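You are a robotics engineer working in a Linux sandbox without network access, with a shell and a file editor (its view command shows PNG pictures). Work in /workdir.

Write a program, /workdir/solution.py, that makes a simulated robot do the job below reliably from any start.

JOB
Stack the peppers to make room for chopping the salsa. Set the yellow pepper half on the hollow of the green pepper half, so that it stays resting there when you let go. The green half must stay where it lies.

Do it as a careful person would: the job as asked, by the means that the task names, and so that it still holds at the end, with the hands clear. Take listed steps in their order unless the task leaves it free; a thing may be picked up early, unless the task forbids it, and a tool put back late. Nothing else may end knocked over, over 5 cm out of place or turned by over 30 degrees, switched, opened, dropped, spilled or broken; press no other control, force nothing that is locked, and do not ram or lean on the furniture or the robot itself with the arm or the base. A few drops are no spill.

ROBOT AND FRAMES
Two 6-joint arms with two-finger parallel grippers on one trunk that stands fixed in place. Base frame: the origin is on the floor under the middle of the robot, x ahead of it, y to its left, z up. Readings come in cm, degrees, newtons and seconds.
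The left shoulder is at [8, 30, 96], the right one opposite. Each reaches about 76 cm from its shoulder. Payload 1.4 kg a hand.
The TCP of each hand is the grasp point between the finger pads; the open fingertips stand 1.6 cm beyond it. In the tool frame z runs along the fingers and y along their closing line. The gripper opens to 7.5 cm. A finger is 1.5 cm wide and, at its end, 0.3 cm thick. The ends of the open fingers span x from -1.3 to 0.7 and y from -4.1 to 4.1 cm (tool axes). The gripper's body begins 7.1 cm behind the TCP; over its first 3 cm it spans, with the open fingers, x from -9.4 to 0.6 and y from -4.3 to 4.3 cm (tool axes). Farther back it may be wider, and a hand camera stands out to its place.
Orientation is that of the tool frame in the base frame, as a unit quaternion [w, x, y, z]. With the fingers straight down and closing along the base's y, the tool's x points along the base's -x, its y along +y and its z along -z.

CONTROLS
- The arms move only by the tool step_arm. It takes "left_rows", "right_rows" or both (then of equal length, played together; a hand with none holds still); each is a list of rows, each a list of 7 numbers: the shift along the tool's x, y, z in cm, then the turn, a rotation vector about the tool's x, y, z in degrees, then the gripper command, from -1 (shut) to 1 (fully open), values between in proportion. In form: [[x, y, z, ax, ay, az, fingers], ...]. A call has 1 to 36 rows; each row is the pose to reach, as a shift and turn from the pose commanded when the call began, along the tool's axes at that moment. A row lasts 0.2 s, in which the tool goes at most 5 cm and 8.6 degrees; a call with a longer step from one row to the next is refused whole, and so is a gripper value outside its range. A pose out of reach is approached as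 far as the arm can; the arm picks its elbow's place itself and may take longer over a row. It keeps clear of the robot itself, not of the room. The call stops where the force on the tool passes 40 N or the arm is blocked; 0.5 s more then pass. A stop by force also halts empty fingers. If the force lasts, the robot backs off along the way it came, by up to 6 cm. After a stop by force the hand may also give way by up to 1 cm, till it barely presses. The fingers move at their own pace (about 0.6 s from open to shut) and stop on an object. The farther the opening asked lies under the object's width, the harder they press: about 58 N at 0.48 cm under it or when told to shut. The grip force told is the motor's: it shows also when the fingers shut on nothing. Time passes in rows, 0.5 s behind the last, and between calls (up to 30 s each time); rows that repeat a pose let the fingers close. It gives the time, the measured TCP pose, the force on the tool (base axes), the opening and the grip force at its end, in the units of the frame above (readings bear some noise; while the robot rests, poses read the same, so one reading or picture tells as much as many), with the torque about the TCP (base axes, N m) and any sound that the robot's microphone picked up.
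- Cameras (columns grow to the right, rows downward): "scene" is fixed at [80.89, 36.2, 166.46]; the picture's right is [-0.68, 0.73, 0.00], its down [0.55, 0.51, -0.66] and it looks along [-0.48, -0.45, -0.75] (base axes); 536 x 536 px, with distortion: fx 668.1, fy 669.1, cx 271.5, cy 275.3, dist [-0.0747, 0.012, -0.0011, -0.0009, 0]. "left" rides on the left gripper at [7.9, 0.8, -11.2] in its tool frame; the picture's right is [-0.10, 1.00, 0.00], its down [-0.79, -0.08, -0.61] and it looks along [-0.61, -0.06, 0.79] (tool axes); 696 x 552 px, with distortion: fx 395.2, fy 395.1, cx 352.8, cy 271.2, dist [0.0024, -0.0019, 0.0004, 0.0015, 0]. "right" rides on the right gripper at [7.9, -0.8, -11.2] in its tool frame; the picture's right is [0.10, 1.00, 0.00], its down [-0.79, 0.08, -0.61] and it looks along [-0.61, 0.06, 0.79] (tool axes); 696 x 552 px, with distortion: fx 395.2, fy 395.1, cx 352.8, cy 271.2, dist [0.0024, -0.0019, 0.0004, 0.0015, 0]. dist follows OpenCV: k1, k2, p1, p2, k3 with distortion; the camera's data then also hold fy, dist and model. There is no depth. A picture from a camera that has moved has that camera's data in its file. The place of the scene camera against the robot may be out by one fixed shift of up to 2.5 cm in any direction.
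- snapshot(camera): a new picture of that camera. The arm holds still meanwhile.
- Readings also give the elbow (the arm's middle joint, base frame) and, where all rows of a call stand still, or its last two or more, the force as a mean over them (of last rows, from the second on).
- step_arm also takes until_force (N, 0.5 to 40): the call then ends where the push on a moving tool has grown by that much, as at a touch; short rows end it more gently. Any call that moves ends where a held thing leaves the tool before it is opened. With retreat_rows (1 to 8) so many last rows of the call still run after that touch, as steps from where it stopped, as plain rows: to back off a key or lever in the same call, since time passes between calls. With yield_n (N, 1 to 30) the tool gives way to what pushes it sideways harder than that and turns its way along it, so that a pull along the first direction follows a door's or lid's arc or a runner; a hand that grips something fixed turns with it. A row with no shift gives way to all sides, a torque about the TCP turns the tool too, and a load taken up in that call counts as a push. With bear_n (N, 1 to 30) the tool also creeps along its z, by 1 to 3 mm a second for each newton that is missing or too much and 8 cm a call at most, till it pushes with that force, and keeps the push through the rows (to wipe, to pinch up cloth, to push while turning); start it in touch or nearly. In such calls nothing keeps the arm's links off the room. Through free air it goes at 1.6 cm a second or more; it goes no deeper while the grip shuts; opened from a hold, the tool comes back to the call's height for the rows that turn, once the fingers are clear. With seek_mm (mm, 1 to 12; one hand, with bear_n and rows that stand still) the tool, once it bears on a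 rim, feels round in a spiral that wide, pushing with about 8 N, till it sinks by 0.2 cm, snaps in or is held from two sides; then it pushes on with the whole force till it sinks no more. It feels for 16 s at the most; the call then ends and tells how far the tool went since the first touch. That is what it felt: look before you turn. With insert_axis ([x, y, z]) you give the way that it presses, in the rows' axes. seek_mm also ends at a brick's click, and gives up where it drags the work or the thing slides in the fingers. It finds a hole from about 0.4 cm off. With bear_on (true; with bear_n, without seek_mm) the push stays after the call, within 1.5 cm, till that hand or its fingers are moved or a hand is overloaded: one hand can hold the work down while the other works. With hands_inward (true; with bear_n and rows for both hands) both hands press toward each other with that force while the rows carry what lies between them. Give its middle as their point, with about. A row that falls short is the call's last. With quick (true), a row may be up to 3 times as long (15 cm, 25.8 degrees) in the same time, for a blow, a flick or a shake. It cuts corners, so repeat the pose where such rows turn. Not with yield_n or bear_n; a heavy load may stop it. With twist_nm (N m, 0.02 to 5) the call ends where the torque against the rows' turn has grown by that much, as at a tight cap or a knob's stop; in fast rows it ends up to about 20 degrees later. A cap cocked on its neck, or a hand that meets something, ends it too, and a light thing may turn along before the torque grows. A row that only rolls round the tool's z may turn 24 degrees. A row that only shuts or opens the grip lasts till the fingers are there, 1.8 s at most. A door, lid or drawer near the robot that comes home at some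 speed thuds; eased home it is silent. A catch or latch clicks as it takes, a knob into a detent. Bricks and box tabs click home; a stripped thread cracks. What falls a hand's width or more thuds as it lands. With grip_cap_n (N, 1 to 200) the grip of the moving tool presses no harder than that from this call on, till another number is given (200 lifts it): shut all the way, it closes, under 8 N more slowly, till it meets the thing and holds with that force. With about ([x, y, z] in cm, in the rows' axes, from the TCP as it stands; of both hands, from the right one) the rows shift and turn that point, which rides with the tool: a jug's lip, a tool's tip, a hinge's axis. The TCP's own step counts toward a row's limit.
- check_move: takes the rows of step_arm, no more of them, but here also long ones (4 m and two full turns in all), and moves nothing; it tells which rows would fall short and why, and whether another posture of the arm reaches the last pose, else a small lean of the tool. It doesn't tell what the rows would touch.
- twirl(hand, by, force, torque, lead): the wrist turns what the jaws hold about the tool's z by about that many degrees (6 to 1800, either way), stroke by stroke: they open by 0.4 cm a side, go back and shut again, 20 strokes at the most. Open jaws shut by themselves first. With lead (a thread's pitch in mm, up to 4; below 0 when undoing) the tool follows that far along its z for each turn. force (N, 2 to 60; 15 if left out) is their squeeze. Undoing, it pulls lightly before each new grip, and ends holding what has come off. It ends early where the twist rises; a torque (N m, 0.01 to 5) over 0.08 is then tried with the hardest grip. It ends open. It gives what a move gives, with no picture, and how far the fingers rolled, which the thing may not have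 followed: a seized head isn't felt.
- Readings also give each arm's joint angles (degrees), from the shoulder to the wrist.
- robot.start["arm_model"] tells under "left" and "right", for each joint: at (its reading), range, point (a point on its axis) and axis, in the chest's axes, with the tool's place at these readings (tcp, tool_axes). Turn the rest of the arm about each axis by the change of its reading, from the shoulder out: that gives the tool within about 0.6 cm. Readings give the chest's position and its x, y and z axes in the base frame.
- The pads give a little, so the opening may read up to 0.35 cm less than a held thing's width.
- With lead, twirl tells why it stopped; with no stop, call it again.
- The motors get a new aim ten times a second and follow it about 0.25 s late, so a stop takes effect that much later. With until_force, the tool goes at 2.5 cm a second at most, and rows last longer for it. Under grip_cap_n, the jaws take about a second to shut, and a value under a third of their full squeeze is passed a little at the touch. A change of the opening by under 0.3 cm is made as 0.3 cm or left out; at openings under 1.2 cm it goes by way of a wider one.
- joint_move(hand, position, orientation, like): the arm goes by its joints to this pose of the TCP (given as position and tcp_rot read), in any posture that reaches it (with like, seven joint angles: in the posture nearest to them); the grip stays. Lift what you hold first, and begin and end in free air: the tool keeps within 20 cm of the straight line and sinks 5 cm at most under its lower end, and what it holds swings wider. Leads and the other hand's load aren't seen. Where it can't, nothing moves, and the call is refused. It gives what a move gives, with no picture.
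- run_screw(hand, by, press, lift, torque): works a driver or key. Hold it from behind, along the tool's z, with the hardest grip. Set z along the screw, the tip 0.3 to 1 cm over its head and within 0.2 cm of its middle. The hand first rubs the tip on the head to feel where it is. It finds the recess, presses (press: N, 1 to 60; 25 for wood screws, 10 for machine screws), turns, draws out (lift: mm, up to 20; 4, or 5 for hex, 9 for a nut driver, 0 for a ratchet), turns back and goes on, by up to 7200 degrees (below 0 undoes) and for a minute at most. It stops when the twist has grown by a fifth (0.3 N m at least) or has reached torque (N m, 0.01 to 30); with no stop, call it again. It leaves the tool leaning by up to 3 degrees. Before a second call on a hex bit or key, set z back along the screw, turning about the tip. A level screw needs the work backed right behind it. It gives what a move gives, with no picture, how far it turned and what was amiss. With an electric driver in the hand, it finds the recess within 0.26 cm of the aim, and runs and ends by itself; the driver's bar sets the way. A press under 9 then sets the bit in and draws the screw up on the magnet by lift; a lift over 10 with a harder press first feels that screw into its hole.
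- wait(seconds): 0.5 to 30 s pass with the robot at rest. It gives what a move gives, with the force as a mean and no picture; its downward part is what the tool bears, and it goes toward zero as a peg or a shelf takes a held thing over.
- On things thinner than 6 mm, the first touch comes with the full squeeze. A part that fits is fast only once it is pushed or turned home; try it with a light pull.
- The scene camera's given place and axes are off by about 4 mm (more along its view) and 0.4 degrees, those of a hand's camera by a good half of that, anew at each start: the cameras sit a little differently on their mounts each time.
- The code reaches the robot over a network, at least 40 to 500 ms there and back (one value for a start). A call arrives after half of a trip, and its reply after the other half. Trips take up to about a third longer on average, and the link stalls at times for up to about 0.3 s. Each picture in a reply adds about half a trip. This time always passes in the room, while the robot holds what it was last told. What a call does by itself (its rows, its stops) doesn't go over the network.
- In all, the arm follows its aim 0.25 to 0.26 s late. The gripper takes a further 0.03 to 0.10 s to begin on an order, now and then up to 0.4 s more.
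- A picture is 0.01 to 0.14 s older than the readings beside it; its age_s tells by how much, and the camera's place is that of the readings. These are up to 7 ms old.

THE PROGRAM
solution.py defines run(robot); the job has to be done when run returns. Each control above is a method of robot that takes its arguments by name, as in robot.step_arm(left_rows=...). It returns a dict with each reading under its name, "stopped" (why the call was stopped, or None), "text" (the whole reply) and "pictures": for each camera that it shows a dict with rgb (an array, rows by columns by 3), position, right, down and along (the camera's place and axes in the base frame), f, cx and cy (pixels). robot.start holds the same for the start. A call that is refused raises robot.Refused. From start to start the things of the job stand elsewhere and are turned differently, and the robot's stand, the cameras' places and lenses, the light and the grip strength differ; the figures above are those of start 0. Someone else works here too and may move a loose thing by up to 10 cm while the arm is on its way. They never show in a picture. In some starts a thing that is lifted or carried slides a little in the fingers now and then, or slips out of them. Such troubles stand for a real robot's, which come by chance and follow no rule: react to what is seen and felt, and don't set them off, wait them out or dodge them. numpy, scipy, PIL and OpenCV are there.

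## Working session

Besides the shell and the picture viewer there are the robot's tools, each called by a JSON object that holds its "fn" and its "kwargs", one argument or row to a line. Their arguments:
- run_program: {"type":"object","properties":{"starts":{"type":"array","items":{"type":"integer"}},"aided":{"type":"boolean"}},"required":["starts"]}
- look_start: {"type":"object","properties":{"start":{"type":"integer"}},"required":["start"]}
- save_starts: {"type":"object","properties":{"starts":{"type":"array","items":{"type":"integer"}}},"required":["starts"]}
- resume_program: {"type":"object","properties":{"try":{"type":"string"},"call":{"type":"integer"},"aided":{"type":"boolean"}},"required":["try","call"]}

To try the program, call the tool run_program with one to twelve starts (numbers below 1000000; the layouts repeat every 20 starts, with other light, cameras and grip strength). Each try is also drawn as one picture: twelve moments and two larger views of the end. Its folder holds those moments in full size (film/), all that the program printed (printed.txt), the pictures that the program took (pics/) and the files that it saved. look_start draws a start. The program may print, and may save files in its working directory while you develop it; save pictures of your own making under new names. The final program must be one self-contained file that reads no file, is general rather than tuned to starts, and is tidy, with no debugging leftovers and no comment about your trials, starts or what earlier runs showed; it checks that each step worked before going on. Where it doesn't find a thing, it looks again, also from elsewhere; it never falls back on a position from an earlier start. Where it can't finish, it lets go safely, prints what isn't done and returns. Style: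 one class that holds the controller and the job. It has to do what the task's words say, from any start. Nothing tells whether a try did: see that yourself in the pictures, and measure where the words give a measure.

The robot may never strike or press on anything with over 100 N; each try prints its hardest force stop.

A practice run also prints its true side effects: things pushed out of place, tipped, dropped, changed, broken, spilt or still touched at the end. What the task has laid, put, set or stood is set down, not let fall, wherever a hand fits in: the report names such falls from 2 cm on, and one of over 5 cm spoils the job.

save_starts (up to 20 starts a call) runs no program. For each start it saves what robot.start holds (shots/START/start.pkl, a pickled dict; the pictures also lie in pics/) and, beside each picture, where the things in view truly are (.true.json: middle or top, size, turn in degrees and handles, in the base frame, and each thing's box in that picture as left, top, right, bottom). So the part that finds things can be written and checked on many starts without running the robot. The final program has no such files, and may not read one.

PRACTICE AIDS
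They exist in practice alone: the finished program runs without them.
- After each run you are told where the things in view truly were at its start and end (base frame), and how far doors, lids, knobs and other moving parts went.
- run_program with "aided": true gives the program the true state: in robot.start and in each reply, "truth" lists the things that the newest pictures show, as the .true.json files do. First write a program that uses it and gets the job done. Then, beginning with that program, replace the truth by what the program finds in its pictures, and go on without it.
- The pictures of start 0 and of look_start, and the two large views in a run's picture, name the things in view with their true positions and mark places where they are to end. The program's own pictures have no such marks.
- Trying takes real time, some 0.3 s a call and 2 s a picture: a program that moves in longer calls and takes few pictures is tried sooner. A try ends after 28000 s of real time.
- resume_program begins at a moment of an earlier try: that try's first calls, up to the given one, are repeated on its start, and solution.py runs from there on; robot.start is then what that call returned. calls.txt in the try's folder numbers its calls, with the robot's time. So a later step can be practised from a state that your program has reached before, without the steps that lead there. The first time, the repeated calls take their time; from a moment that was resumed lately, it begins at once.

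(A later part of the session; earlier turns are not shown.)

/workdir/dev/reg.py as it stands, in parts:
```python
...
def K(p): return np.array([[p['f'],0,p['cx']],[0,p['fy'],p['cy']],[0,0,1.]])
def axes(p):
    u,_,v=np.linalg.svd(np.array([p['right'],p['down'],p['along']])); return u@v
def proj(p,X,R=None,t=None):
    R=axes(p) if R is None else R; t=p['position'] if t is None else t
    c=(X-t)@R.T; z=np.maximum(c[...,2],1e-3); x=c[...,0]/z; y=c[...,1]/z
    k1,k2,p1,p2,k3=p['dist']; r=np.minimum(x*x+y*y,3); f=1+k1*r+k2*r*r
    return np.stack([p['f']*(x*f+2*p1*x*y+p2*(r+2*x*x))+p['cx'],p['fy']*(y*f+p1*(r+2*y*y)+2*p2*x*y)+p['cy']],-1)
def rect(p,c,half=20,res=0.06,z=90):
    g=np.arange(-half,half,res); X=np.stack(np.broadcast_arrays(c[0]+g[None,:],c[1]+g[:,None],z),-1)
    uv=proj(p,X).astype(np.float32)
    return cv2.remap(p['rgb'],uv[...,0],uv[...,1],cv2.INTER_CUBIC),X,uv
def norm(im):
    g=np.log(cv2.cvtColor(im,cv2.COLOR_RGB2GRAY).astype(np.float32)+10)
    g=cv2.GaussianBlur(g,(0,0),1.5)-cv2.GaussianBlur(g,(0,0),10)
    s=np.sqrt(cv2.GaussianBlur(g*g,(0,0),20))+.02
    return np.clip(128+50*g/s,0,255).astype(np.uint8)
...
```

{"fn": "run_program", "kwargs": {
  "starts": [8],
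  "aided": true
}}

```text
start 8: the program ran to its end; ended at 102 s after 58 calls; force stops 0; side effects: none; picture: runs/004_start8/film.png
truly, at the start (base frame, cm): yellow pepper half middle [42.6, 5.7, 91.5], turned -174.0 degrees; green pepper half middle [44.0, -7.8, 91.8], turned 171.0 degrees; kitchen scale middle [54.0, -72.0, 90.9], turned -86.0 degrees
truly, at the end (base frame, cm): yellow pepper half middle [42.6, 5.7, 91.5], turned -174.0 degrees; green pepper half middle [44.0, -7.8, 91.8], turned 171.0 degrees; kitchen scale middle [54.0, -72.0, 90.9], turned -86.0 degrees
truly, parts that move: kitchen scale tare button slides from 0 (shut) to 2 (open) mm: -0 at the start, -0 to -0 on the way, -0 at the end
green left t 3.5 err [-0.21  0.06  0.29] [ 0.13  0.01 -0.32] None
green left t 6.0 err [ 0.11 -0.14 -0.24] [0.29 0.35 0.01] None
green left t 9.1 err [-0.01  0.13  0.28] [-0.98  0.05  0.16] None
green left t 12.3 err [ 0.17  0.07 -0.49] [0.64 0.7  0.35] None
green left t 15.6 err [ 0.09 -0.02 -0.33] [-0.07  0.8   0.23] None
green left t 18.4 err [-0.   -0.1  -0.42] [0.59 0.5  0.5 ] None
green left t 22.4 err [0.12 0.08 0.75] [-1.26 -0.08  0.05] None
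green left t 24.9 err [-0.03 -0.11 -0.57] [0.67 0.23 0.54] None
green left t 27.7 err [ 0.02 -0.09 -0.34] [0.66 0.68 0.15] None
green left t 31.9 err [ 0.08 -0.02  0.73] [-1.24 -0.1   0.42] None
green left t 34.4 err [-0.07 -0.12  0.26] [-0.46 -0.36  0.14] None
green left t 37.1 err [ 0.19 -0.18 -0.34] [0.4  0.44 0.24] None
green left t 39.8 err [-0.08  0.04  0.26] [ 0.05 -0.44  0.05] None
green left t 42.9 err [ 0.18 -0.03 -0.47] [0.4  0.93 0.47] None
 left t 49.4 err [ 0.28 -0.17 -0.13] [-0.3   0.13 -0.49] None
green right t 54.3 err [-0.06 -0.25  0.4 ] [-0.51 -0.24 -0.51] None
green right t 57.0 err [ 0.11  0.14 -0.3 ] [-0.5   0.22  0.59] None
green right t 60.7 err [ 0.11 -0.05 -0.19] [-0.22  0.68  0.22] None
green right t 63.4 err [ 0.01 -0.1   0.1 ] [ 0.71 -0.31  0.14] None
green right t 65.9 err [ 0.1   0.12 -0.44] [-0.64  0.58  0.22] None
green right t 69.2 err [-0.06 -0.04 -0.22] [-0.73  0.38  0.47] None
green right t 72.7 err [-0.06 -0.1   0.13] [ 0.35 -0.02  0.16] None
green right t 76.3 err [ 0.09  0.05 -0.19] [-0.48  0.27  0.26] None
green right t 78.8 err [ 0.06 -0.22 -0.22] [-0.14  0.33  0.28] None
green right t 82.5 err [-0.13 -0.04  0.14] [ 0.38  0.24 -0.01] None
green right t 87.2 err [-0.06  0.1  -0.37] [-0.52  0.27  0.59] None
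green right t 90.7 err [-0.07 -0.   -0.3 ] [-0.44  0.77  0.05] None
green right t 93.9 err [-0.05  0.16 -0.05] [-0.52  0.02  0.44] None
green right t 96.4 err [ 0.02  0.06 -0.05] [-0.01  0.63  0.36] None
 right t 101.3 err [ 0.35 -0.16 -0.13] [-0.12 -0.1   0.1 ] None
```

```bash
cd /workdir; cat > dev/views.py <<'E'
import sys; sys.path.insert(0,'dev')
from reg import *
sift=cv2.SIFT_create(); out=[]
for run,tagw,c in (('003_start8','yellow',[42.6,5.7]),('004_start8','green',[44,-7.8])):
    start,log=pickle.load(open(f'runs/{run}/log.pkl','rb'))
    sc=start['pictures']['scene']
    a,X,_=rect(sc,c); ka,da=sift.detectAndCompute(norm(a),None)
    for tag,rep in log:
        if tag!=tagw: continue
        for cam,p in rep.get('pictures',{}).items():
            b,_,uv=rect(p,c); kb,db=sift.detectAndCompute(norm(b),None)
            m=[x[0] for x in cv2.BFMatcher().knnMatch(db,da,k=2) if x[0].distance<.8*x[1].distance]
            pa=np.float32([ka[x.trainIdx].pt for x in m]); pb=np.float32([kb[x.queryIdx].pt for x in m])
            obj=np.c_[c[0]-20+pa[:,0]*.06,c[1]-20+pa[:,1]*.06,np.full(len(pa),90.)]
            img=proj(p,np.c_[c[0]-20+pb[:,0]*.06,c[1]-20+pb[:,1]*.06,np.full(len(pa),90.)])
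            H,inl=cv2.findHomography(pb,pa,cv2.RANSAC,2.); inl=inl.ravel()>0
            R0=axes(p); ok,rv,tv=cv2.solvePnP(obj[inl],img[inl],K(p),p['dist'],cv2.Rodrigues(R0)[0],(-R0@p['position']).reshape(3,1),True)
            R=cv2.Rodrigues(rv)[0]; t=-R.T@tv.ravel()
            e=Rot.from_matrix(R.T@R0).as_rotvec(degrees=True)
            v=t-[*c,92]
            print(tag,cam,inl.sum(),'dpos',t-p['position'],'drot',e,'elev',round(np.degrees(np.arcsin(v[2]/np.linalg.norm(v)))),'az',round(np.degrees(np.arctan2(v[1],v[0]))))
            q=dict(p); q.update(position=t,right=R[0],down=R[1],along=R[2]); out.append((tag,q))
    out.append((tagw,sc))
pickle.dump(out,open('dev/views8.pkl','wb'))
for name,c,z in (('yellow',[42.6,5.7],92),('green',[44,-7.8],92.3)):
    ims=[]
    for tag,p in out:
        if tag!=name: continue
        u=proj(p,np.array([*c,z])); r=5.5*p['f']/np.linalg.norm(p['position']-[*c,z])
        M=np.array([[1,0,r-u[0]],[0,1,r-u[1]]])*(130/r)
        ims.append(cv2.warpAffine(p['rgb'],M,(260,260),flags=cv2.INTER_CUBIC)[::-1,::-1])
    ims=ims[:28]
    while len(ims)%7: ims.append(ims[0]*0)
    cv2.imwrite(f'dev/v_{name}.png',np.vstack([np.hstack(ims[i:i+7]) for i in range(0,len(ims),7)])[...,::-1])
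E
python3 dev/views.py | awk 'NR%3==1'
```

```text
yellow left 871 dpos [-0.02  0.74  0.7 ] drot [-0.88  0.68 -0.2 ] elev 48 az -145
yellow left 1000 dpos [0.12 0.9  0.78] drot [-0.66  0.25 -0.33] elev 69 az -176
yellow left 463 dpos [0.01 1.1  0.35] drot [-0.34  0.36 -0.77] elev 25 az 157
yellow left 430 dpos [0.75 1.23 0.55] drot [-0.73 -0.06 -0.04] elev 25 az 72
yellow right 865 dpos [ 1.55  0.01 -1.33] drot [-1.76  3.62  0.39] elev 62 az -71
yellow right 868 dpos [ 0.77  0.37 -0.56] drot [0.03 2.96 0.56] elev 22 az -78
yellow right 522 dpos [ 1.19 -0.06 -0.43] drot [-1.65  2.72  1.1 ] elev 21 az -123
yellow right 1191 dpos [ 1.32  0.08 -0.36] drot [-1.25  2.98  0.81] elev 55 az -157
green left 769 dpos [-0.08  0.77  0.54] drot [-0.46  0.76 -0.42] elev 53 az -158
green left 690 dpos [0.1  0.84 0.57] drot [-0.16  0.33 -0.37] elev 63 az 157
green left 539 dpos [0.08 0.83 0.33] drot [-0.1   0.68 -0.46] elev 29 az 159
green left 736 dpos [0.48 0.68 0.55] drot [ 0.09  0.92 -0.56] elev 52 az 117
green left 398 dpos [0.74 0.8  0.43] drot [-0.67  0.32 -0.39] elev 28 az 61
green right 717 dpos [ 0.7   0.6  -0.52] drot [1.02 2.72 0.34] elev 23 az -81
green right 659 dpos [ 1.6   0.02 -0.84] drot [-1.51  3.63  0.77] elev 61 az -118
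green right 684 dpos [ 1.02  0.29 -0.39] drot [-0.31  2.71  1.35] elev 24 az -129
green right 1044 dpos [ 1.3   0.17 -0.04] drot [-0.06  3.34  0.51] elev 66 az 177
green right 740 dpos [ 1.27 -0.23 -0.87] drot [-0.91  3.51  1.15] elev 49 az 158
```

View /workdir/dev/v_yellow.png

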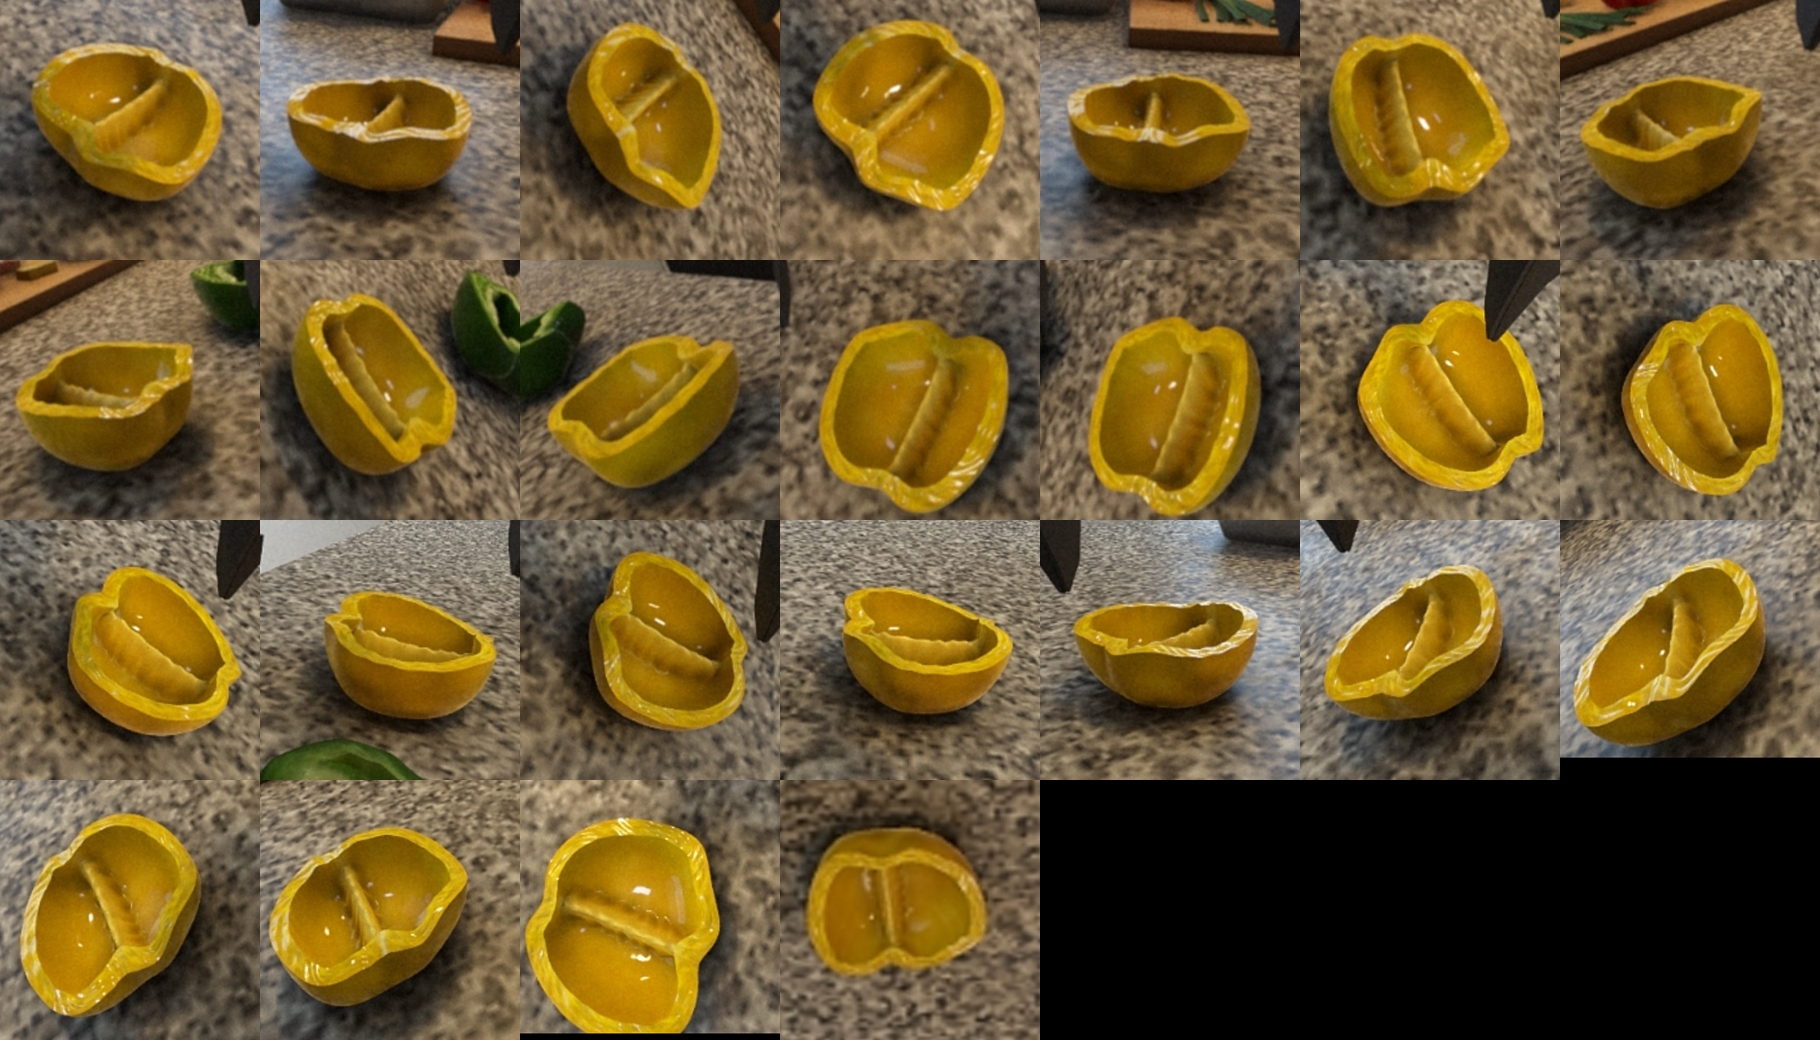

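View /workdir/dev/v_green.png

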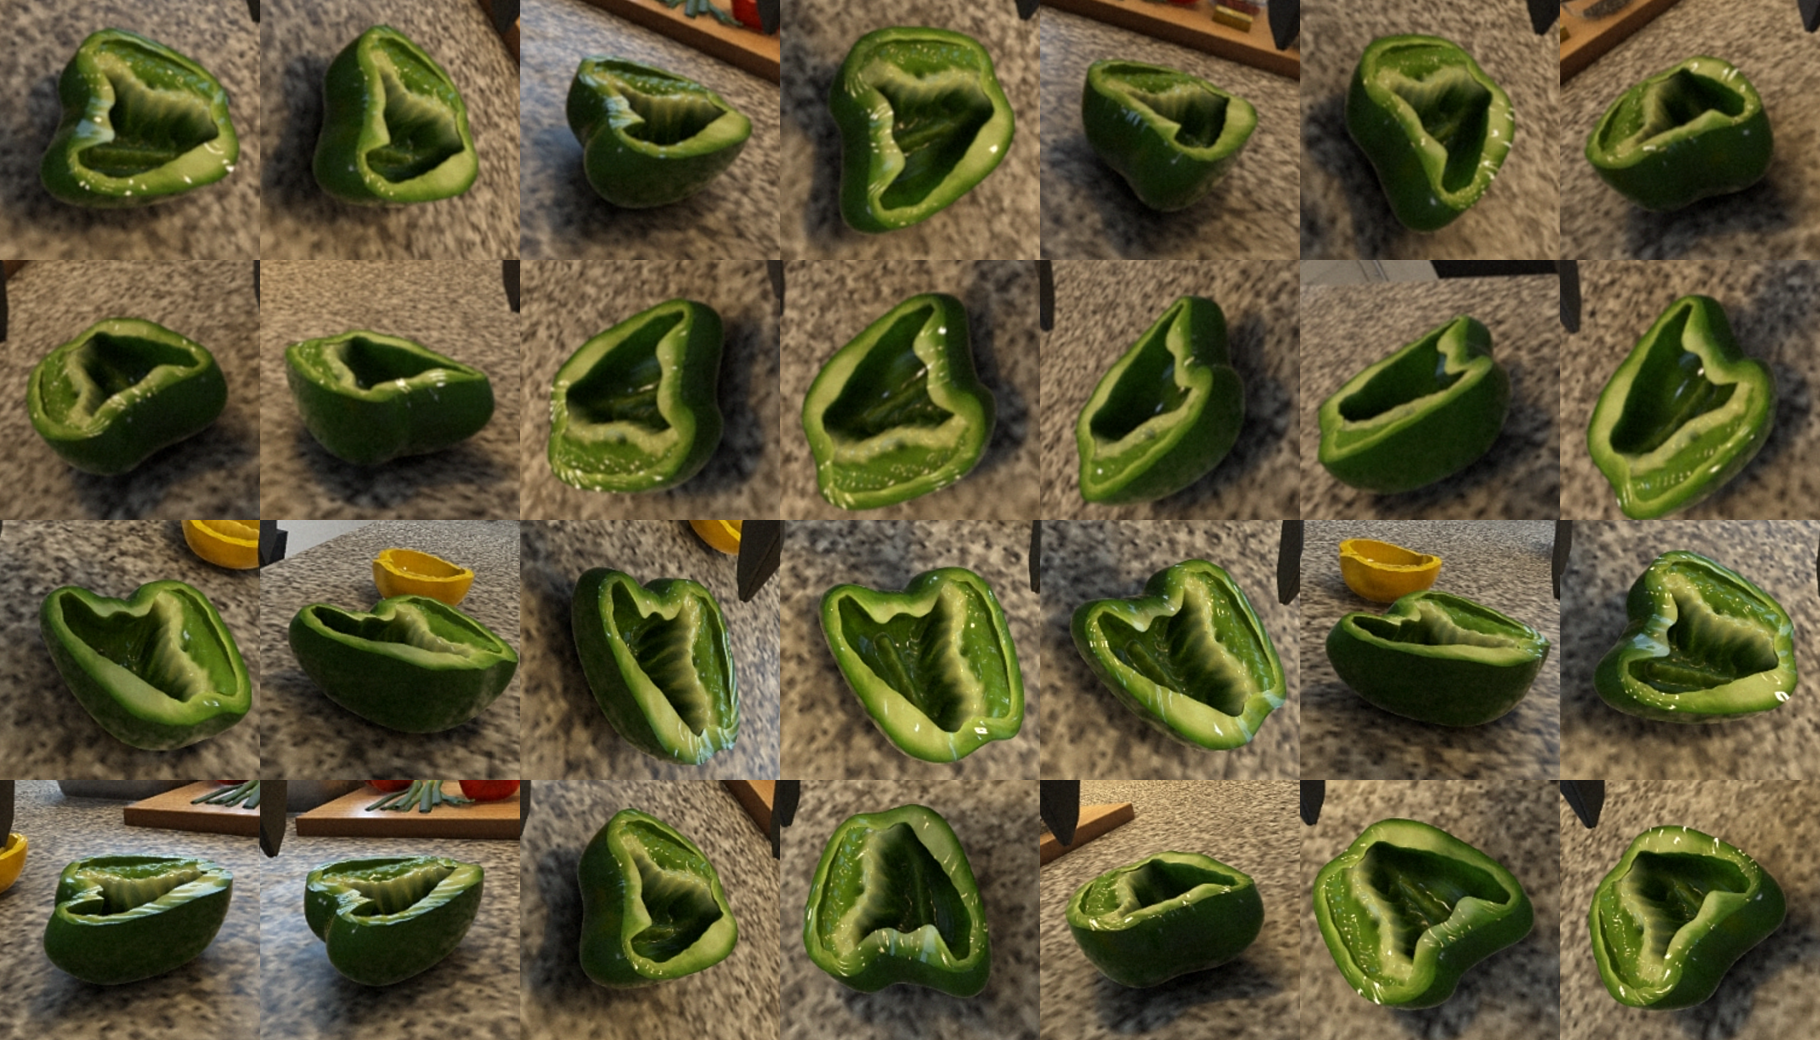

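```bash
cd /workdir; cat > dev/ortho.py <<'E'
import sys; sys.path.insert(0,'dev')
from reg import *
V=pickle.load(open('dev/views8.pkl','rb'))
rows=[]
for name,c,yaw,zs in (('yellow',[42.6,5.7],-174,(92.0,92.5,92.9,93.1)),('green',[44,-7.8],171,(92.6,93.0,93.3,93.6))):
    g=np.arange(-6,6,.03); a=np.radians(yaw); ims=[]
    for z in zs:
        x,y=np.meshgrid(g,-g); X=np.stack([c[0]+x*np.cos(a)-y*np.sin(a),c[1]+x*np.sin(a)+y*np.cos(a),0*x+z],-1)
        st=[]
        for t,p in V:
            if t!=name or p['f']>400: continue
            uv=proj(p,X).astype(np.float32); st.append(cv2.remap(p['rgb'],uv[...,0],uv[...,1],cv2.INTER_LINEAR))
        im=np.clip(np.mean(st,0)*1.4,0,255).astype(np.uint8)
        for k in range(-5,6):
            for l in range(-5,6): cv2.circle(im,(int(200+k/.03),int(200+l/.03)),1+(k==0 and l==0)*2,(255,0,0),-1)
        cv2.putText(im,str(z),(5,20),0,.6,(255,255,255),2); ims.append(im)
    rows.append(np.hstack(ims))
cv2.imwrite('dev/o.png',np.vstack(rows)[...,::-1])
E
python3 dev/ortho.py
cat > dev/col.py <<'E'
import sys; sys.path.insert(0,'dev')
from reg import *
import json
for s in range(20):
    p=pickle.load(open(f'shots/{s}/start.pkl','rb'))['pictures']['scene']
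    T={t['name'][:5]:t for t in json.load(open(f'shots/{s}/pics/000_scene.true.json'))['things']}
    L=np.log(cv2.GaussianBlur(p['rgb'].astype(np.float32),(0,0),1)+8)
    F=np.dstack([L[...,1]-L[...,0],L[...,1]-L[...,2]])
    o=f'{s:2d}'
    for n in ('yello','green'):
        b=T[n]['box']; cx=(b[0]+b[2])//2; cy=(b[1]+b[3])//2; r=(b[3]-b[1])//4
        inn=F[cy-r:cy+r,cx-r:cx+r].reshape(-1,2); R=int((b[2]-b[0])*.9)
        ring=F[cy-R:cy+R,cx-R:cx+R].copy(); k=int(R*.35); ring[k:-k,k:-k]=np.nan; ring=ring.reshape(-1,2)
        o+=f" {n} u{np.percentile(inn[:,0],[10,50,90])} v{np.percentile(inn[:,1],[10,50,90])} bg{np.nanmedian(ring,0)}"
    print(o)
E
python3 dev/col.py
```

```text
 0 yello u[-0.26 -0.18 -0.1 ] v[0.73 1.2  2.33] bg[-0.14  0.18] green u[-0.06  0.08  0.37] v[0.69 1.15 1.48] bg[-0.24  0.37]
 1 yello u[-0.26 -0.19 -0.13] v[1.15 1.92 2.65] bg[-0.08  0.13] green u[0.05 0.15 0.46] v[0.54 0.81 1.29] bg[-0.11  0.17]
 2 yello u[-0.39 -0.27 -0.14] v[0.84 1.34 2.09] bg[-0.08  0.11] green u[0.03 0.12 0.26] v[0.44 0.74 1.08] bg[-0.15  0.17]
 3 yello u[-0.34 -0.29 -0.18] v[1.18 2.06 2.32] bg[-0.12  0.24] green u[0.09 0.22 0.46] v[0.55 0.94 1.28] bg[-0.11  0.23]
 4 yello u[-0.27 -0.17 -0.09] v[0.93 1.86 2.6 ] bg[-0.07  0.13] green u[0.05 0.25 0.45] v[0.51 0.97 1.4 ] bg[-0.1   0.16]
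 5 yello u[-0.2  -0.09 -0.  ] v[0.56 1.56 2.66] bg[-0.02  0.11] green u[0.08 0.18 0.4 ] v[0.49 0.89 1.35] bg[-0.14  0.26]
 6 yello u[-0.36 -0.29 -0.19] v[1.1  1.7  2.33] bg[-0.1   0.19] green u[0.01 0.14 0.36] v[0.64 0.91 1.33] bg[-0.14  0.27]
 7 yello u[-0.26 -0.2  -0.11] v[0.98 1.87 2.66] bg[-0.1   0.21] green u[0.1  0.23 0.43] v[0.47 0.86 1.29] bg[-0.12  0.24]
 8 yello u[-0.38 -0.34 -0.28] v[1.27 1.87 2.27] bg[-0.15  0.22] green u[-0.    0.18  0.41] v[0.64 1.21 1.58] bg[-0.17  0.25]
 9 yello u[-0.25 -0.18 -0.07] v[0.79 1.62 2.49] bg[-0.07  0.12] green u[0.01 0.18 0.36] v[0.64 1.09 1.42] bg[-0.15  0.27]
10 yello u[-0.44 -0.34 -0.21] v[1.07 2.05 2.4 ] bg[-0.11  0.18] green u[-0.11  0.04  0.2 ] v[0.7  1.11 1.41] bg[-0.16  0.24]
11 yello u[-0.32 -0.24 -0.15] v[0.97 1.68 2.36] bg[-0.08  0.14] green u[0.08 0.2  0.43] v[0.52 0.86 1.28] bg[-0.12  0.19]
12 yello u[-0.43 -0.37 -0.26] v[1.03 1.86 2.25] bg[-0.07  0.13] green u[0.05 0.17 0.3 ] v[0.42 0.69 0.98] bg[-0.08  0.11]
13 yello u[-0.37 -0.33 -0.26] v[1.34 2.21 2.61] bg[-0.14  0.23] green u[-0.01  0.15  0.28] v[0.61 1.07 1.57] bg[-0.16  0.25]
14 yello u[-0.37 -0.3  -0.21] v[1.17 1.95 2.52] bg[-0.14  0.19] green u[-0.03  0.13  0.26] v[0.6  1.03 1.51] bg[-0.16  0.22]
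15 yello u[-0.4  -0.37 -0.28] v[1.37 2.27 2.66] bg[-0.1   0.13] green u[-0.02  0.11  0.24] v[0.52 0.83 1.3 ] bg[-0.15  0.18]
16 yello u[-0.3  -0.22 -0.12] v[0.97 1.83 2.38] bg[-0.05  0.11] green u[0.02 0.2  0.38] v[0.6  1.   1.48] bg[-0.15  0.24]
17 yello u[-0.38 -0.35 -0.27] v[1.17 1.78 2.02] bg[-0.12  0.19] green u[0.03 0.13 0.29] v[0.59 0.87 1.18] bg[-0.13  0.22]
18 yello u[-0.29 -0.25 -0.14] v[1.02 1.92 2.28] bg[-0.07  0.15] green u[0.12 0.25 0.48] v[0.52 0.91 1.22] bg[-0.09  0.17]
19 yello u[-0.38 -0.25 -0.14] v[0.63 1.41 2.02] bg[0.01 0.03] green u[0.05 0.16 0.34] v[0.44 0.81 1.16] bg[-0.03  0.07]
```

View /workdir/dev/o.png

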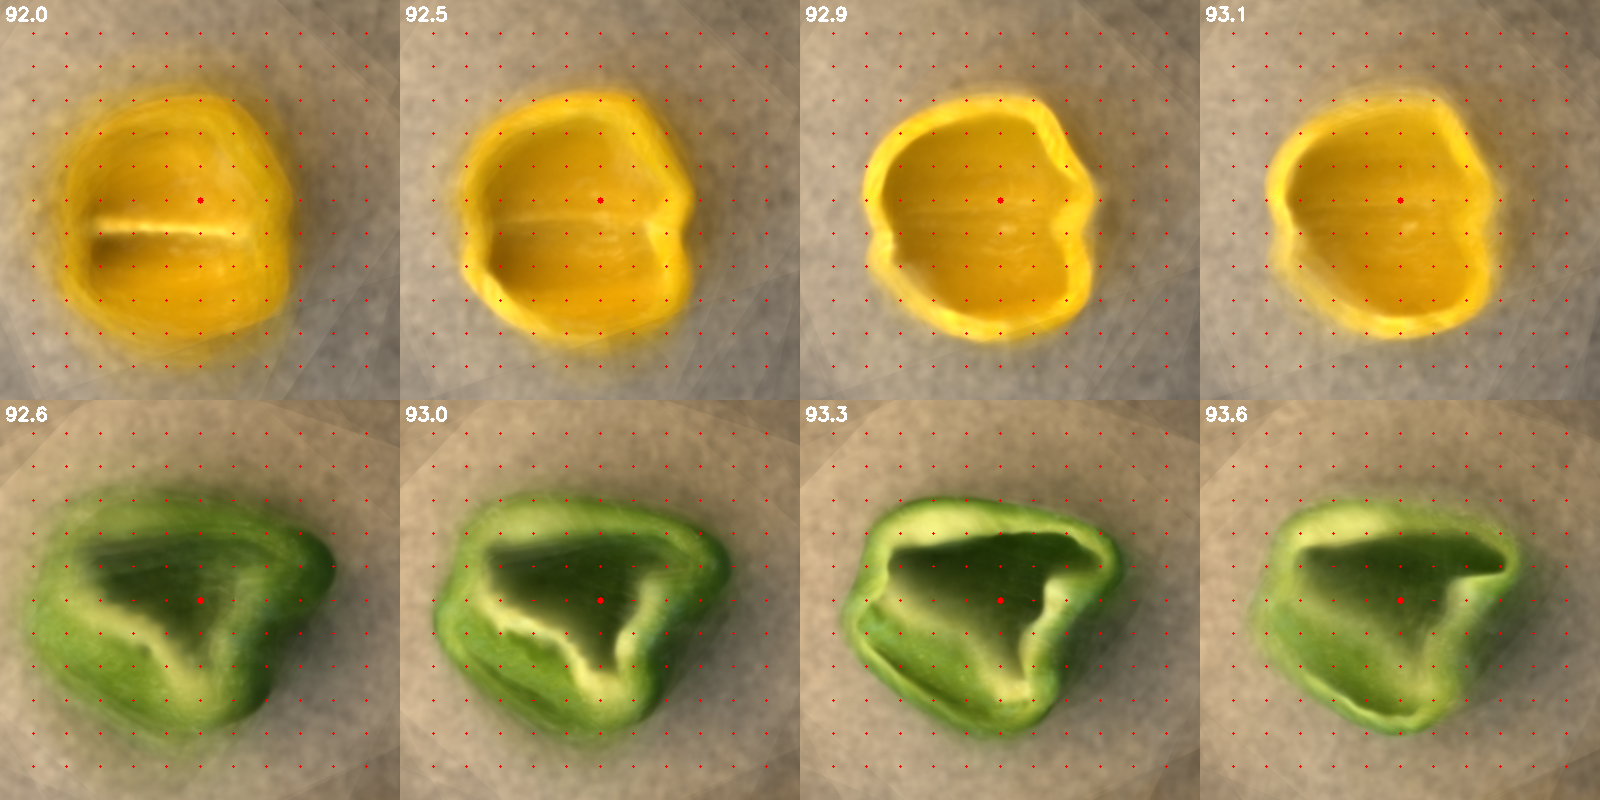

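```bash
cd /workdir; cat > dev/seg.py <<'E'
import sys; sys.path.insert(0,'dev')
from reg import *
from scipy import ndimage as ndi
def chroma(rgb,box=None):
    L=np.log(cv2.GaussianBlur(rgb.astype(np.float32),(0,0),1.0)+8)
    u,v=L[...,1]-L[...,0],L[...,1]-L[...,2]
    grey=(v<.6)&(u<.08)&(u>-.35)&(L[...,1]>np.log(60))
    w=grey.astype(np.float32)
    sm=lambda a: cv2.resize(cv2.GaussianBlur(cv2.resize(a,None,fx=1/8,fy=1/8,interpolation=cv2.INTER_AREA),(0,0),5),a.shape[::-1])
    W=sm(w)+1e-3
    return u-sm(u*w)/W, v-sm(v*w)/W
def masks(rgb):
    u,v=chroma(rgb)
    yellow=(v>.5)&(u<.12)&(u>-.15-.2*(v-.5))
    green=(u>.10)&(v>.15)&(u+.25*v>.24)
    return yellow,green
if __name__=='__main__':
    V=pickle.load(open('dev/views8.pkl','rb'))
    ims=[V[i][1]['rgb'] for i in (1,7,27,41)]
    s,log=pickle.load(open('runs/002_start0/log.pkl','rb'))
    P=[p['rgb'] for t,r in log for c,p in r.get('pictures',{}).items() if c!='scene']
    ims+=[P[0],P[1],P[5],P[6],P[7]]
    out=[]
    for im in ims:
        y,g=masks(im); o=im.copy(); o[y]=o[y]*.4+np.array([150,0,150]); o[g]=o[g]*.4+np.array([0,100,150]); out.append(o[:340,70:630])
    cv2.imwrite('dev/s.png',np.vstack([np.hstack(out[i:i+3]) for i in (0,3,6)])[...,::-1])
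E
python3 dev/seg.py
```

```text
(no output)
```

View /workdir/dev/s.png

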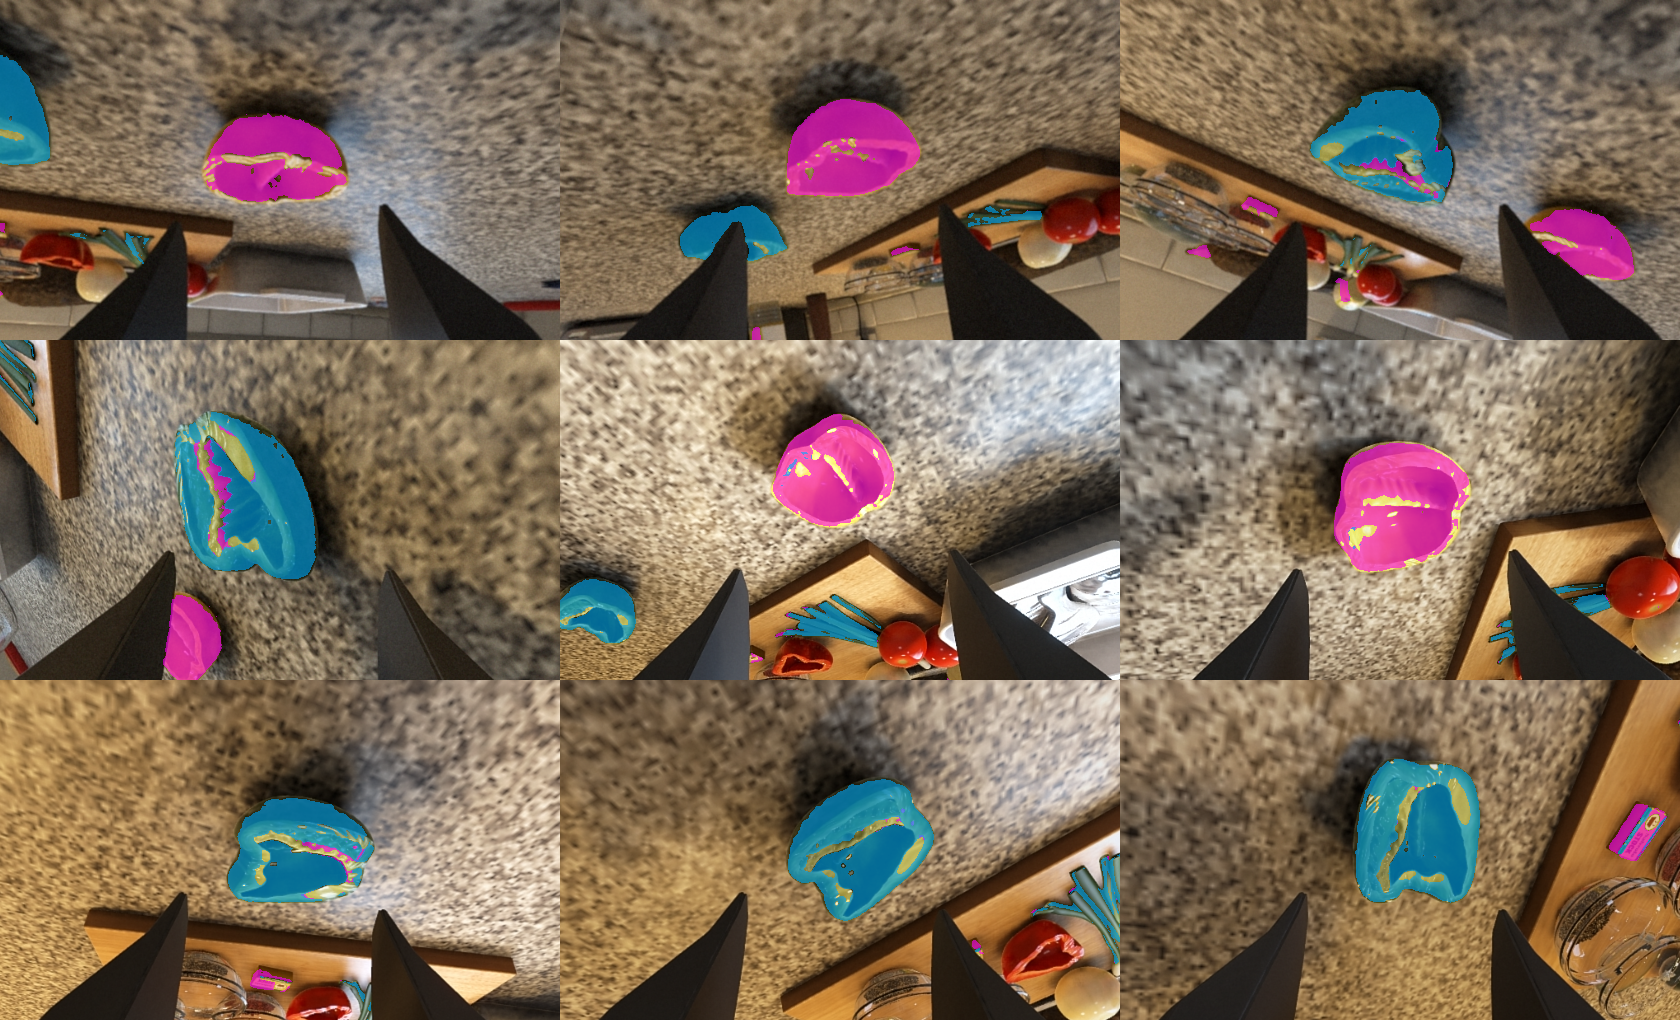

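```bash
cd /workdir; cat > dev/seg.py <<'E'
import sys; sys.path.insert(0,'dev')
from reg import *
from scipy import ndimage as ndi
def balance(rgb):
    im=cv2.GaussianBlur(rgb.astype(np.float32),(0,0),1.0)+6
    small=cv2.resize(im,None,fx=1/8,fy=1/8,interpolation=cv2.INTER_AREA)
    r,g,b=np.moveaxis(small,2,0)
    grey=((g<1.75*b)&(g<1.05*r)&(r<1.38*g)&(g>55)).astype(np.float32)[...,None]
    tint=cv2.GaussianBlur(small/g[...,None]*grey,(0,0),5)+1e-3
    tint/=tint[...,1:2]
    return im/cv2.resize(tint,im.shape[1::-1])
def hs(rgb):
    h=cv2.cvtColor(balance(rgb),cv2.COLOR_RGB2HSV); return h[...,0],h[...,1],h[...,2]
def masks(rgb):
    h,s,v=hs(rgb)
    yellow=(h>40)&(h<68)&(s>.30)&(v>45)
    green=(h>=68)&(h<150)&(s>.22)
    return yellow,green
if __name__=='__main__':
    V=pickle.load(open('dev/views8.pkl','rb'))
    ims=[V[i][1]['rgb'] for i in (1,7,27,41)]
    s,log=pickle.load(open('runs/002_start0/log.pkl','rb'))
    P=[p['rgb'] for t,r in log for c,p in r.get('pictures',{}).items() if c!='scene']
    ims+=[P[0],P[1],P[5],P[6],P[7]]
    out=[]
    for im in ims:
        y,g=masks(im); o=im.copy(); o[y]=o[y]*.4+np.array([150,0,150]); o[g]=o[g]*.4+np.array([0,100,150]); out.append(o[:300,100:600])
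    top=np.vstack([np.hstack(out[i:i+3]) for i in (0,3,6)])
    hh=[]
    S=[pickle.load(open(f'shots/{s}/start.pkl','rb'))['pictures']['scene']['rgb'] for s in range(20)]
    for grp in ([p['rgb'][:260] for t,p in V],[p[:260] for p in P],S):
        H=0
        for im in grp:
            h,s,v=hs(im); k=v>25; H=H+np.histogram2d(s[k],h[k],[100,125],[[0,1],[0,125]])[0]
        c=cv2.applyColorMap(np.uint8(np.clip(np.log1p(H)*28,0,255)),cv2.COLORMAP_INFERNO)[...,::-1]; c=cv2.resize(c,(500,300),interpolation=0)
        for x in range(0,125,20): cv2.line(c,(x*4,0),(x*4,300),(90,90,90))
        for y in range(0,300,60): cv2.line(c,(0,y),(500,y),(90,90,90))
        hh.append(c)
    cv2.imwrite('dev/s.png',np.vstack([top,np.hstack(hh)])[...,::-1])
E
python3 dev/seg.py
```

```text
(no output)
```

View /workdir/dev/s.png

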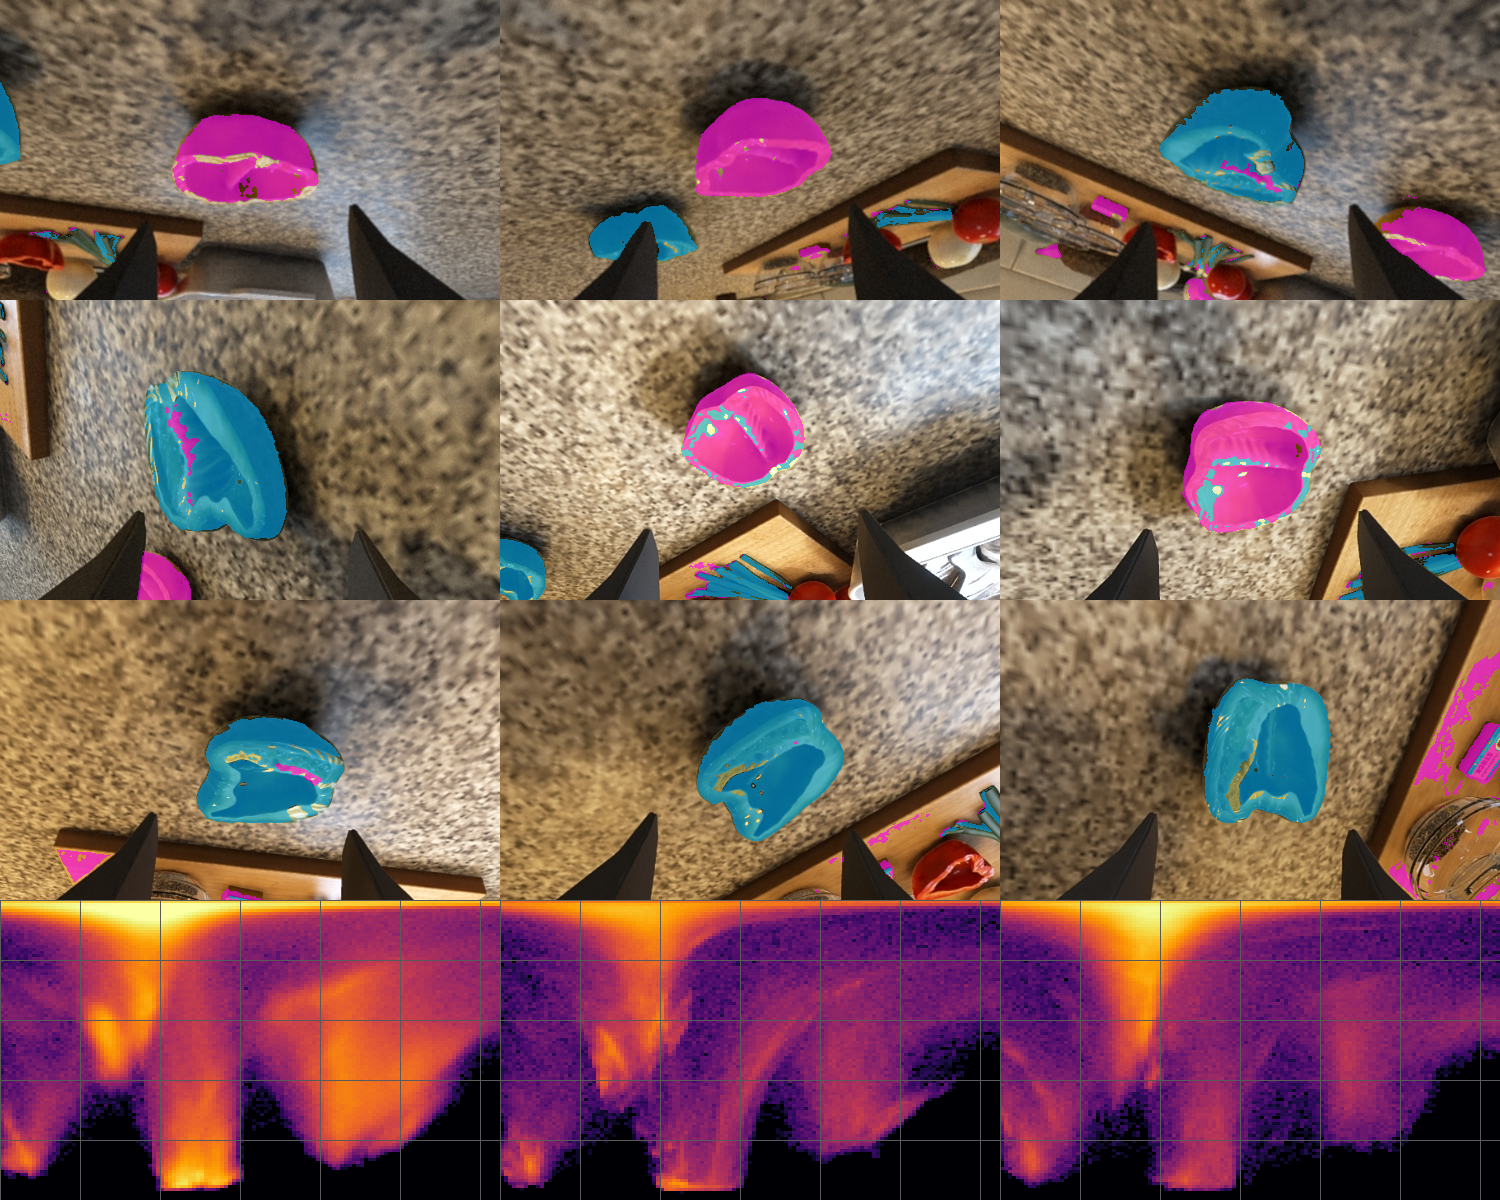

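```bash
cd /workdir; cat > dev/seg.py <<'E'
import sys; sys.path.insert(0,'dev')
from reg import *
from scipy import ndimage as ndi
def balance(rgb):
    im=cv2.GaussianBlur(rgb.astype(np.float32),(0,0),1.0)+6
    small=cv2.resize(im,None,fx=1/8,fy=1/8,interpolation=cv2.INTER_AREA)
    r,g,b=np.moveaxis(small,2,0)
    grey=((g<1.75*b)&(g<1.05*r)&(r<1.38*g)&(g>55)).astype(np.float32)[...,None]
    tint=cv2.GaussianBlur(small/g[...,None]*grey,(0,0),5)+1e-3
    tint/=tint[...,1:2]
    return im/cv2.resize(tint,im.shape[1::-1])
def masks(rgb):
    h,s,v=np.moveaxis(cv2.cvtColor(balance(rgb),cv2.COLOR_RGB2HSV),2,0)
    seeds=[(h>37)&(h<62)&(s>.68),(h>76)&(h<140)&(s>.45)]
    seeds=[ndi.binary_opening(m,np.ones((3,3))) for m in seeds]
    tinted=(h>np.where(s>.62,36,44))&(h<150)&(s>.24)
    d=[ndi.distance_transform_edt(~m) for m in seeds]
    out=[]
    for i in (0,1):
        m=(tinted&(d[i]<d[1-i])&(d[i]<15)).astype(np.uint8)
        m=cv2.morphologyEx(m,cv2.MORPH_CLOSE,cv2.getStructuringElement(cv2.MORPH_ELLIPSE,(7,7)))
        out.append(ndi.binary_opening(ndi.binary_fill_holes(m),np.ones((3,3))))
    return out
E
cat > dev/build.py <<'E'
import sys; sys.path.insert(0,'dev')
from seg import *
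from scipy.optimize import least_squares
from scipy.interpolate import CubicSpline
V=pickle.load(open('dev/views8.pkl','rb'))
N=24; M=72
A=np.arange(M)*2*np.pi/M
def ring(v,n=None):
    v=np.asarray(v); n=len(v); return CubicSpline(np.arange(n+1)*2*np.pi/n,np.r_[v,v[0]],bc_type='periodic')(A)
T=np.array([.03,.08,.15,.25,.4,.55,.7,.85,.95,1.])
def surface(rim,top,belly,foot):
    # radius over sqrt(height): foot at 0.15, belly at .6, rim at 1
    r=CubicSpline(np.sqrt([0,.15,.6,1]),[0*A,ring(foot),ring(belly),ring(rim)])(np.sqrt(T))
    return np.stack([r*np.cos(A),r*np.sin(A),T[:,None]*ring(top)],-1)
def sd(pts,rings):
    a=rings[:,None]; e=np.roll(rings,-1,1)[:,None]-a; d=pts[None,:,None]-a
    t=np.clip((d*e).sum(-1)/(e*e).sum(-1),0,1); q=d-t[...,None]*e; D=np.sqrt((q*q).sum(-1)).min(-1)
    y0=a[...,1]; y1=y0+e[...,1]; py=pts[None,:,None,1]
    cross=((y0>py)!=(y1>py))&(d[...,0]<e[...,0]*d[...,1]/(e[...,1]+1e-9))
    return np.where(cross.sum(-1)%2==1,-D,D).min(0)
name=sys.argv[1]
c,yaw={'yellow':([42.6,5.7],-174),'green':([44,-7.8],171)}[name]
c=np.array([c[0]+.55,c[1]+.5,90]); Rz=Rot.from_euler('z',yaw,degrees=True).as_matrix()
data=[]
for t,p in V:
    if t!=name or p['f']>400: continue
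    m=masks(p['rgb']); me=m[name=='green']; oth=ndi.binary_dilation(m[name!='green'],iterations=4)
    lab,n=ndi.label(me); u=proj(p,c+[0,0,2]).astype(int); me=lab==lab[u[1],u[0]]
    cs=max(cv2.findContours(me.astype(np.uint8),cv2.RETR_EXTERNAL,cv2.CHAIN_APPROX_NONE)[0],key=len)[:,0]
    cs=cs[::max(1,len(cs)//70)]; cs=cs[~oth[cs[:,1],cs[:,0]]]
    data.append((p,cs.astype(float),np.linalg.norm(p['position']-c-[0,0,2])/p['f']))
def unpack(x): return x[:24],x[24:36],x[36:48],x[48:54]
def res(x):
    S=surface(*unpack(x))@Rz.T+c
    r=[(sd(cs,proj(p,S))+.5)*k for p,cs,k in data]
    sm=[(v-(np.roll(v,1)+np.roll(v,-1))/2)*w for v,w in zip(unpack(x),(.05,.15,.15,.2))]
    return np.concatenate(r+sm)
x=np.r_[np.full(24,3.5),np.full(12,2.9 if name=='yellow' else 3.3),np.full(12,3.3),np.full(6,2.)]
o=least_squares(res,x,loss='soft_l1',f_scale=.05,max_nfev=14,diff_step=1e-3); x=o.x
print(name,np.percentile(abs(o.fun),[50,90,99]))
S=surface(*unpack(x)); P=S.reshape(-1,3); print(P.min(0),P.max(0),P.max(0)-P.min(0))
for v in unpack(x): print(v)
pickle.dump(x,open(f'dev/model_{name}.pkl','wb'))
E
(time python3 dev/build.py yellow) > dev/by.txt 2>&1 & (time python3 dev/build.py green) > dev/bg.txt 2>&1; wait; cat dev/by.txt dev/bg.txt
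```

```text
yellow [0.05 0.15 0.35]
[-3.58 -3.77  0.07] [3.53 3.67 3.17] [7.11 7.44 3.09]
[3.42 3.6  3.48 3.63 3.91 3.78 3.65 3.61 3.62 3.71 3.73 3.71 3.4  3.6
 4.01 3.92 3.86 3.78 3.77 3.78 4.   4.18 3.96 3.29]
[2.64 2.94 2.89 2.73 2.88 2.94 2.89 2.52 2.61 3.04 3.14 2.82]
[2.77 3.19 3.59 3.27 3.25 3.46 3.36 3.68 3.6  3.55 3.74 3.66]
[2.67 2.7  2.41 2.45 2.69 2.93]

real	0m54.691s
user	0m54.045s
sys	0m0.262s
green [0.05 0.18 0.44]
[-4.56 -3.51  0.09] [4.48 3.72 3.71] [9.03 7.22 3.62]
[2.63 4.25 4.38 4.25 3.8  3.61 3.59 3.85 4.13 4.37 4.18 4.18 4.56 4.19
 3.7  3.37 3.23 3.3  3.46 3.57 3.37 2.89 2.   2.53]
[3.37 3.19 3.22 3.35 3.38 3.33 3.05 3.22 3.44 3.53 3.56 3.7 ]
[3.33 4.77 2.21 2.7  3.81 3.78 4.13 2.86 2.9  2.91 3.37 3.01]
[2.02 2.8  2.91 2.88 2.16 2.08]

real	1m10.705s
user	1m9.838s
sys	0m0.257s
```

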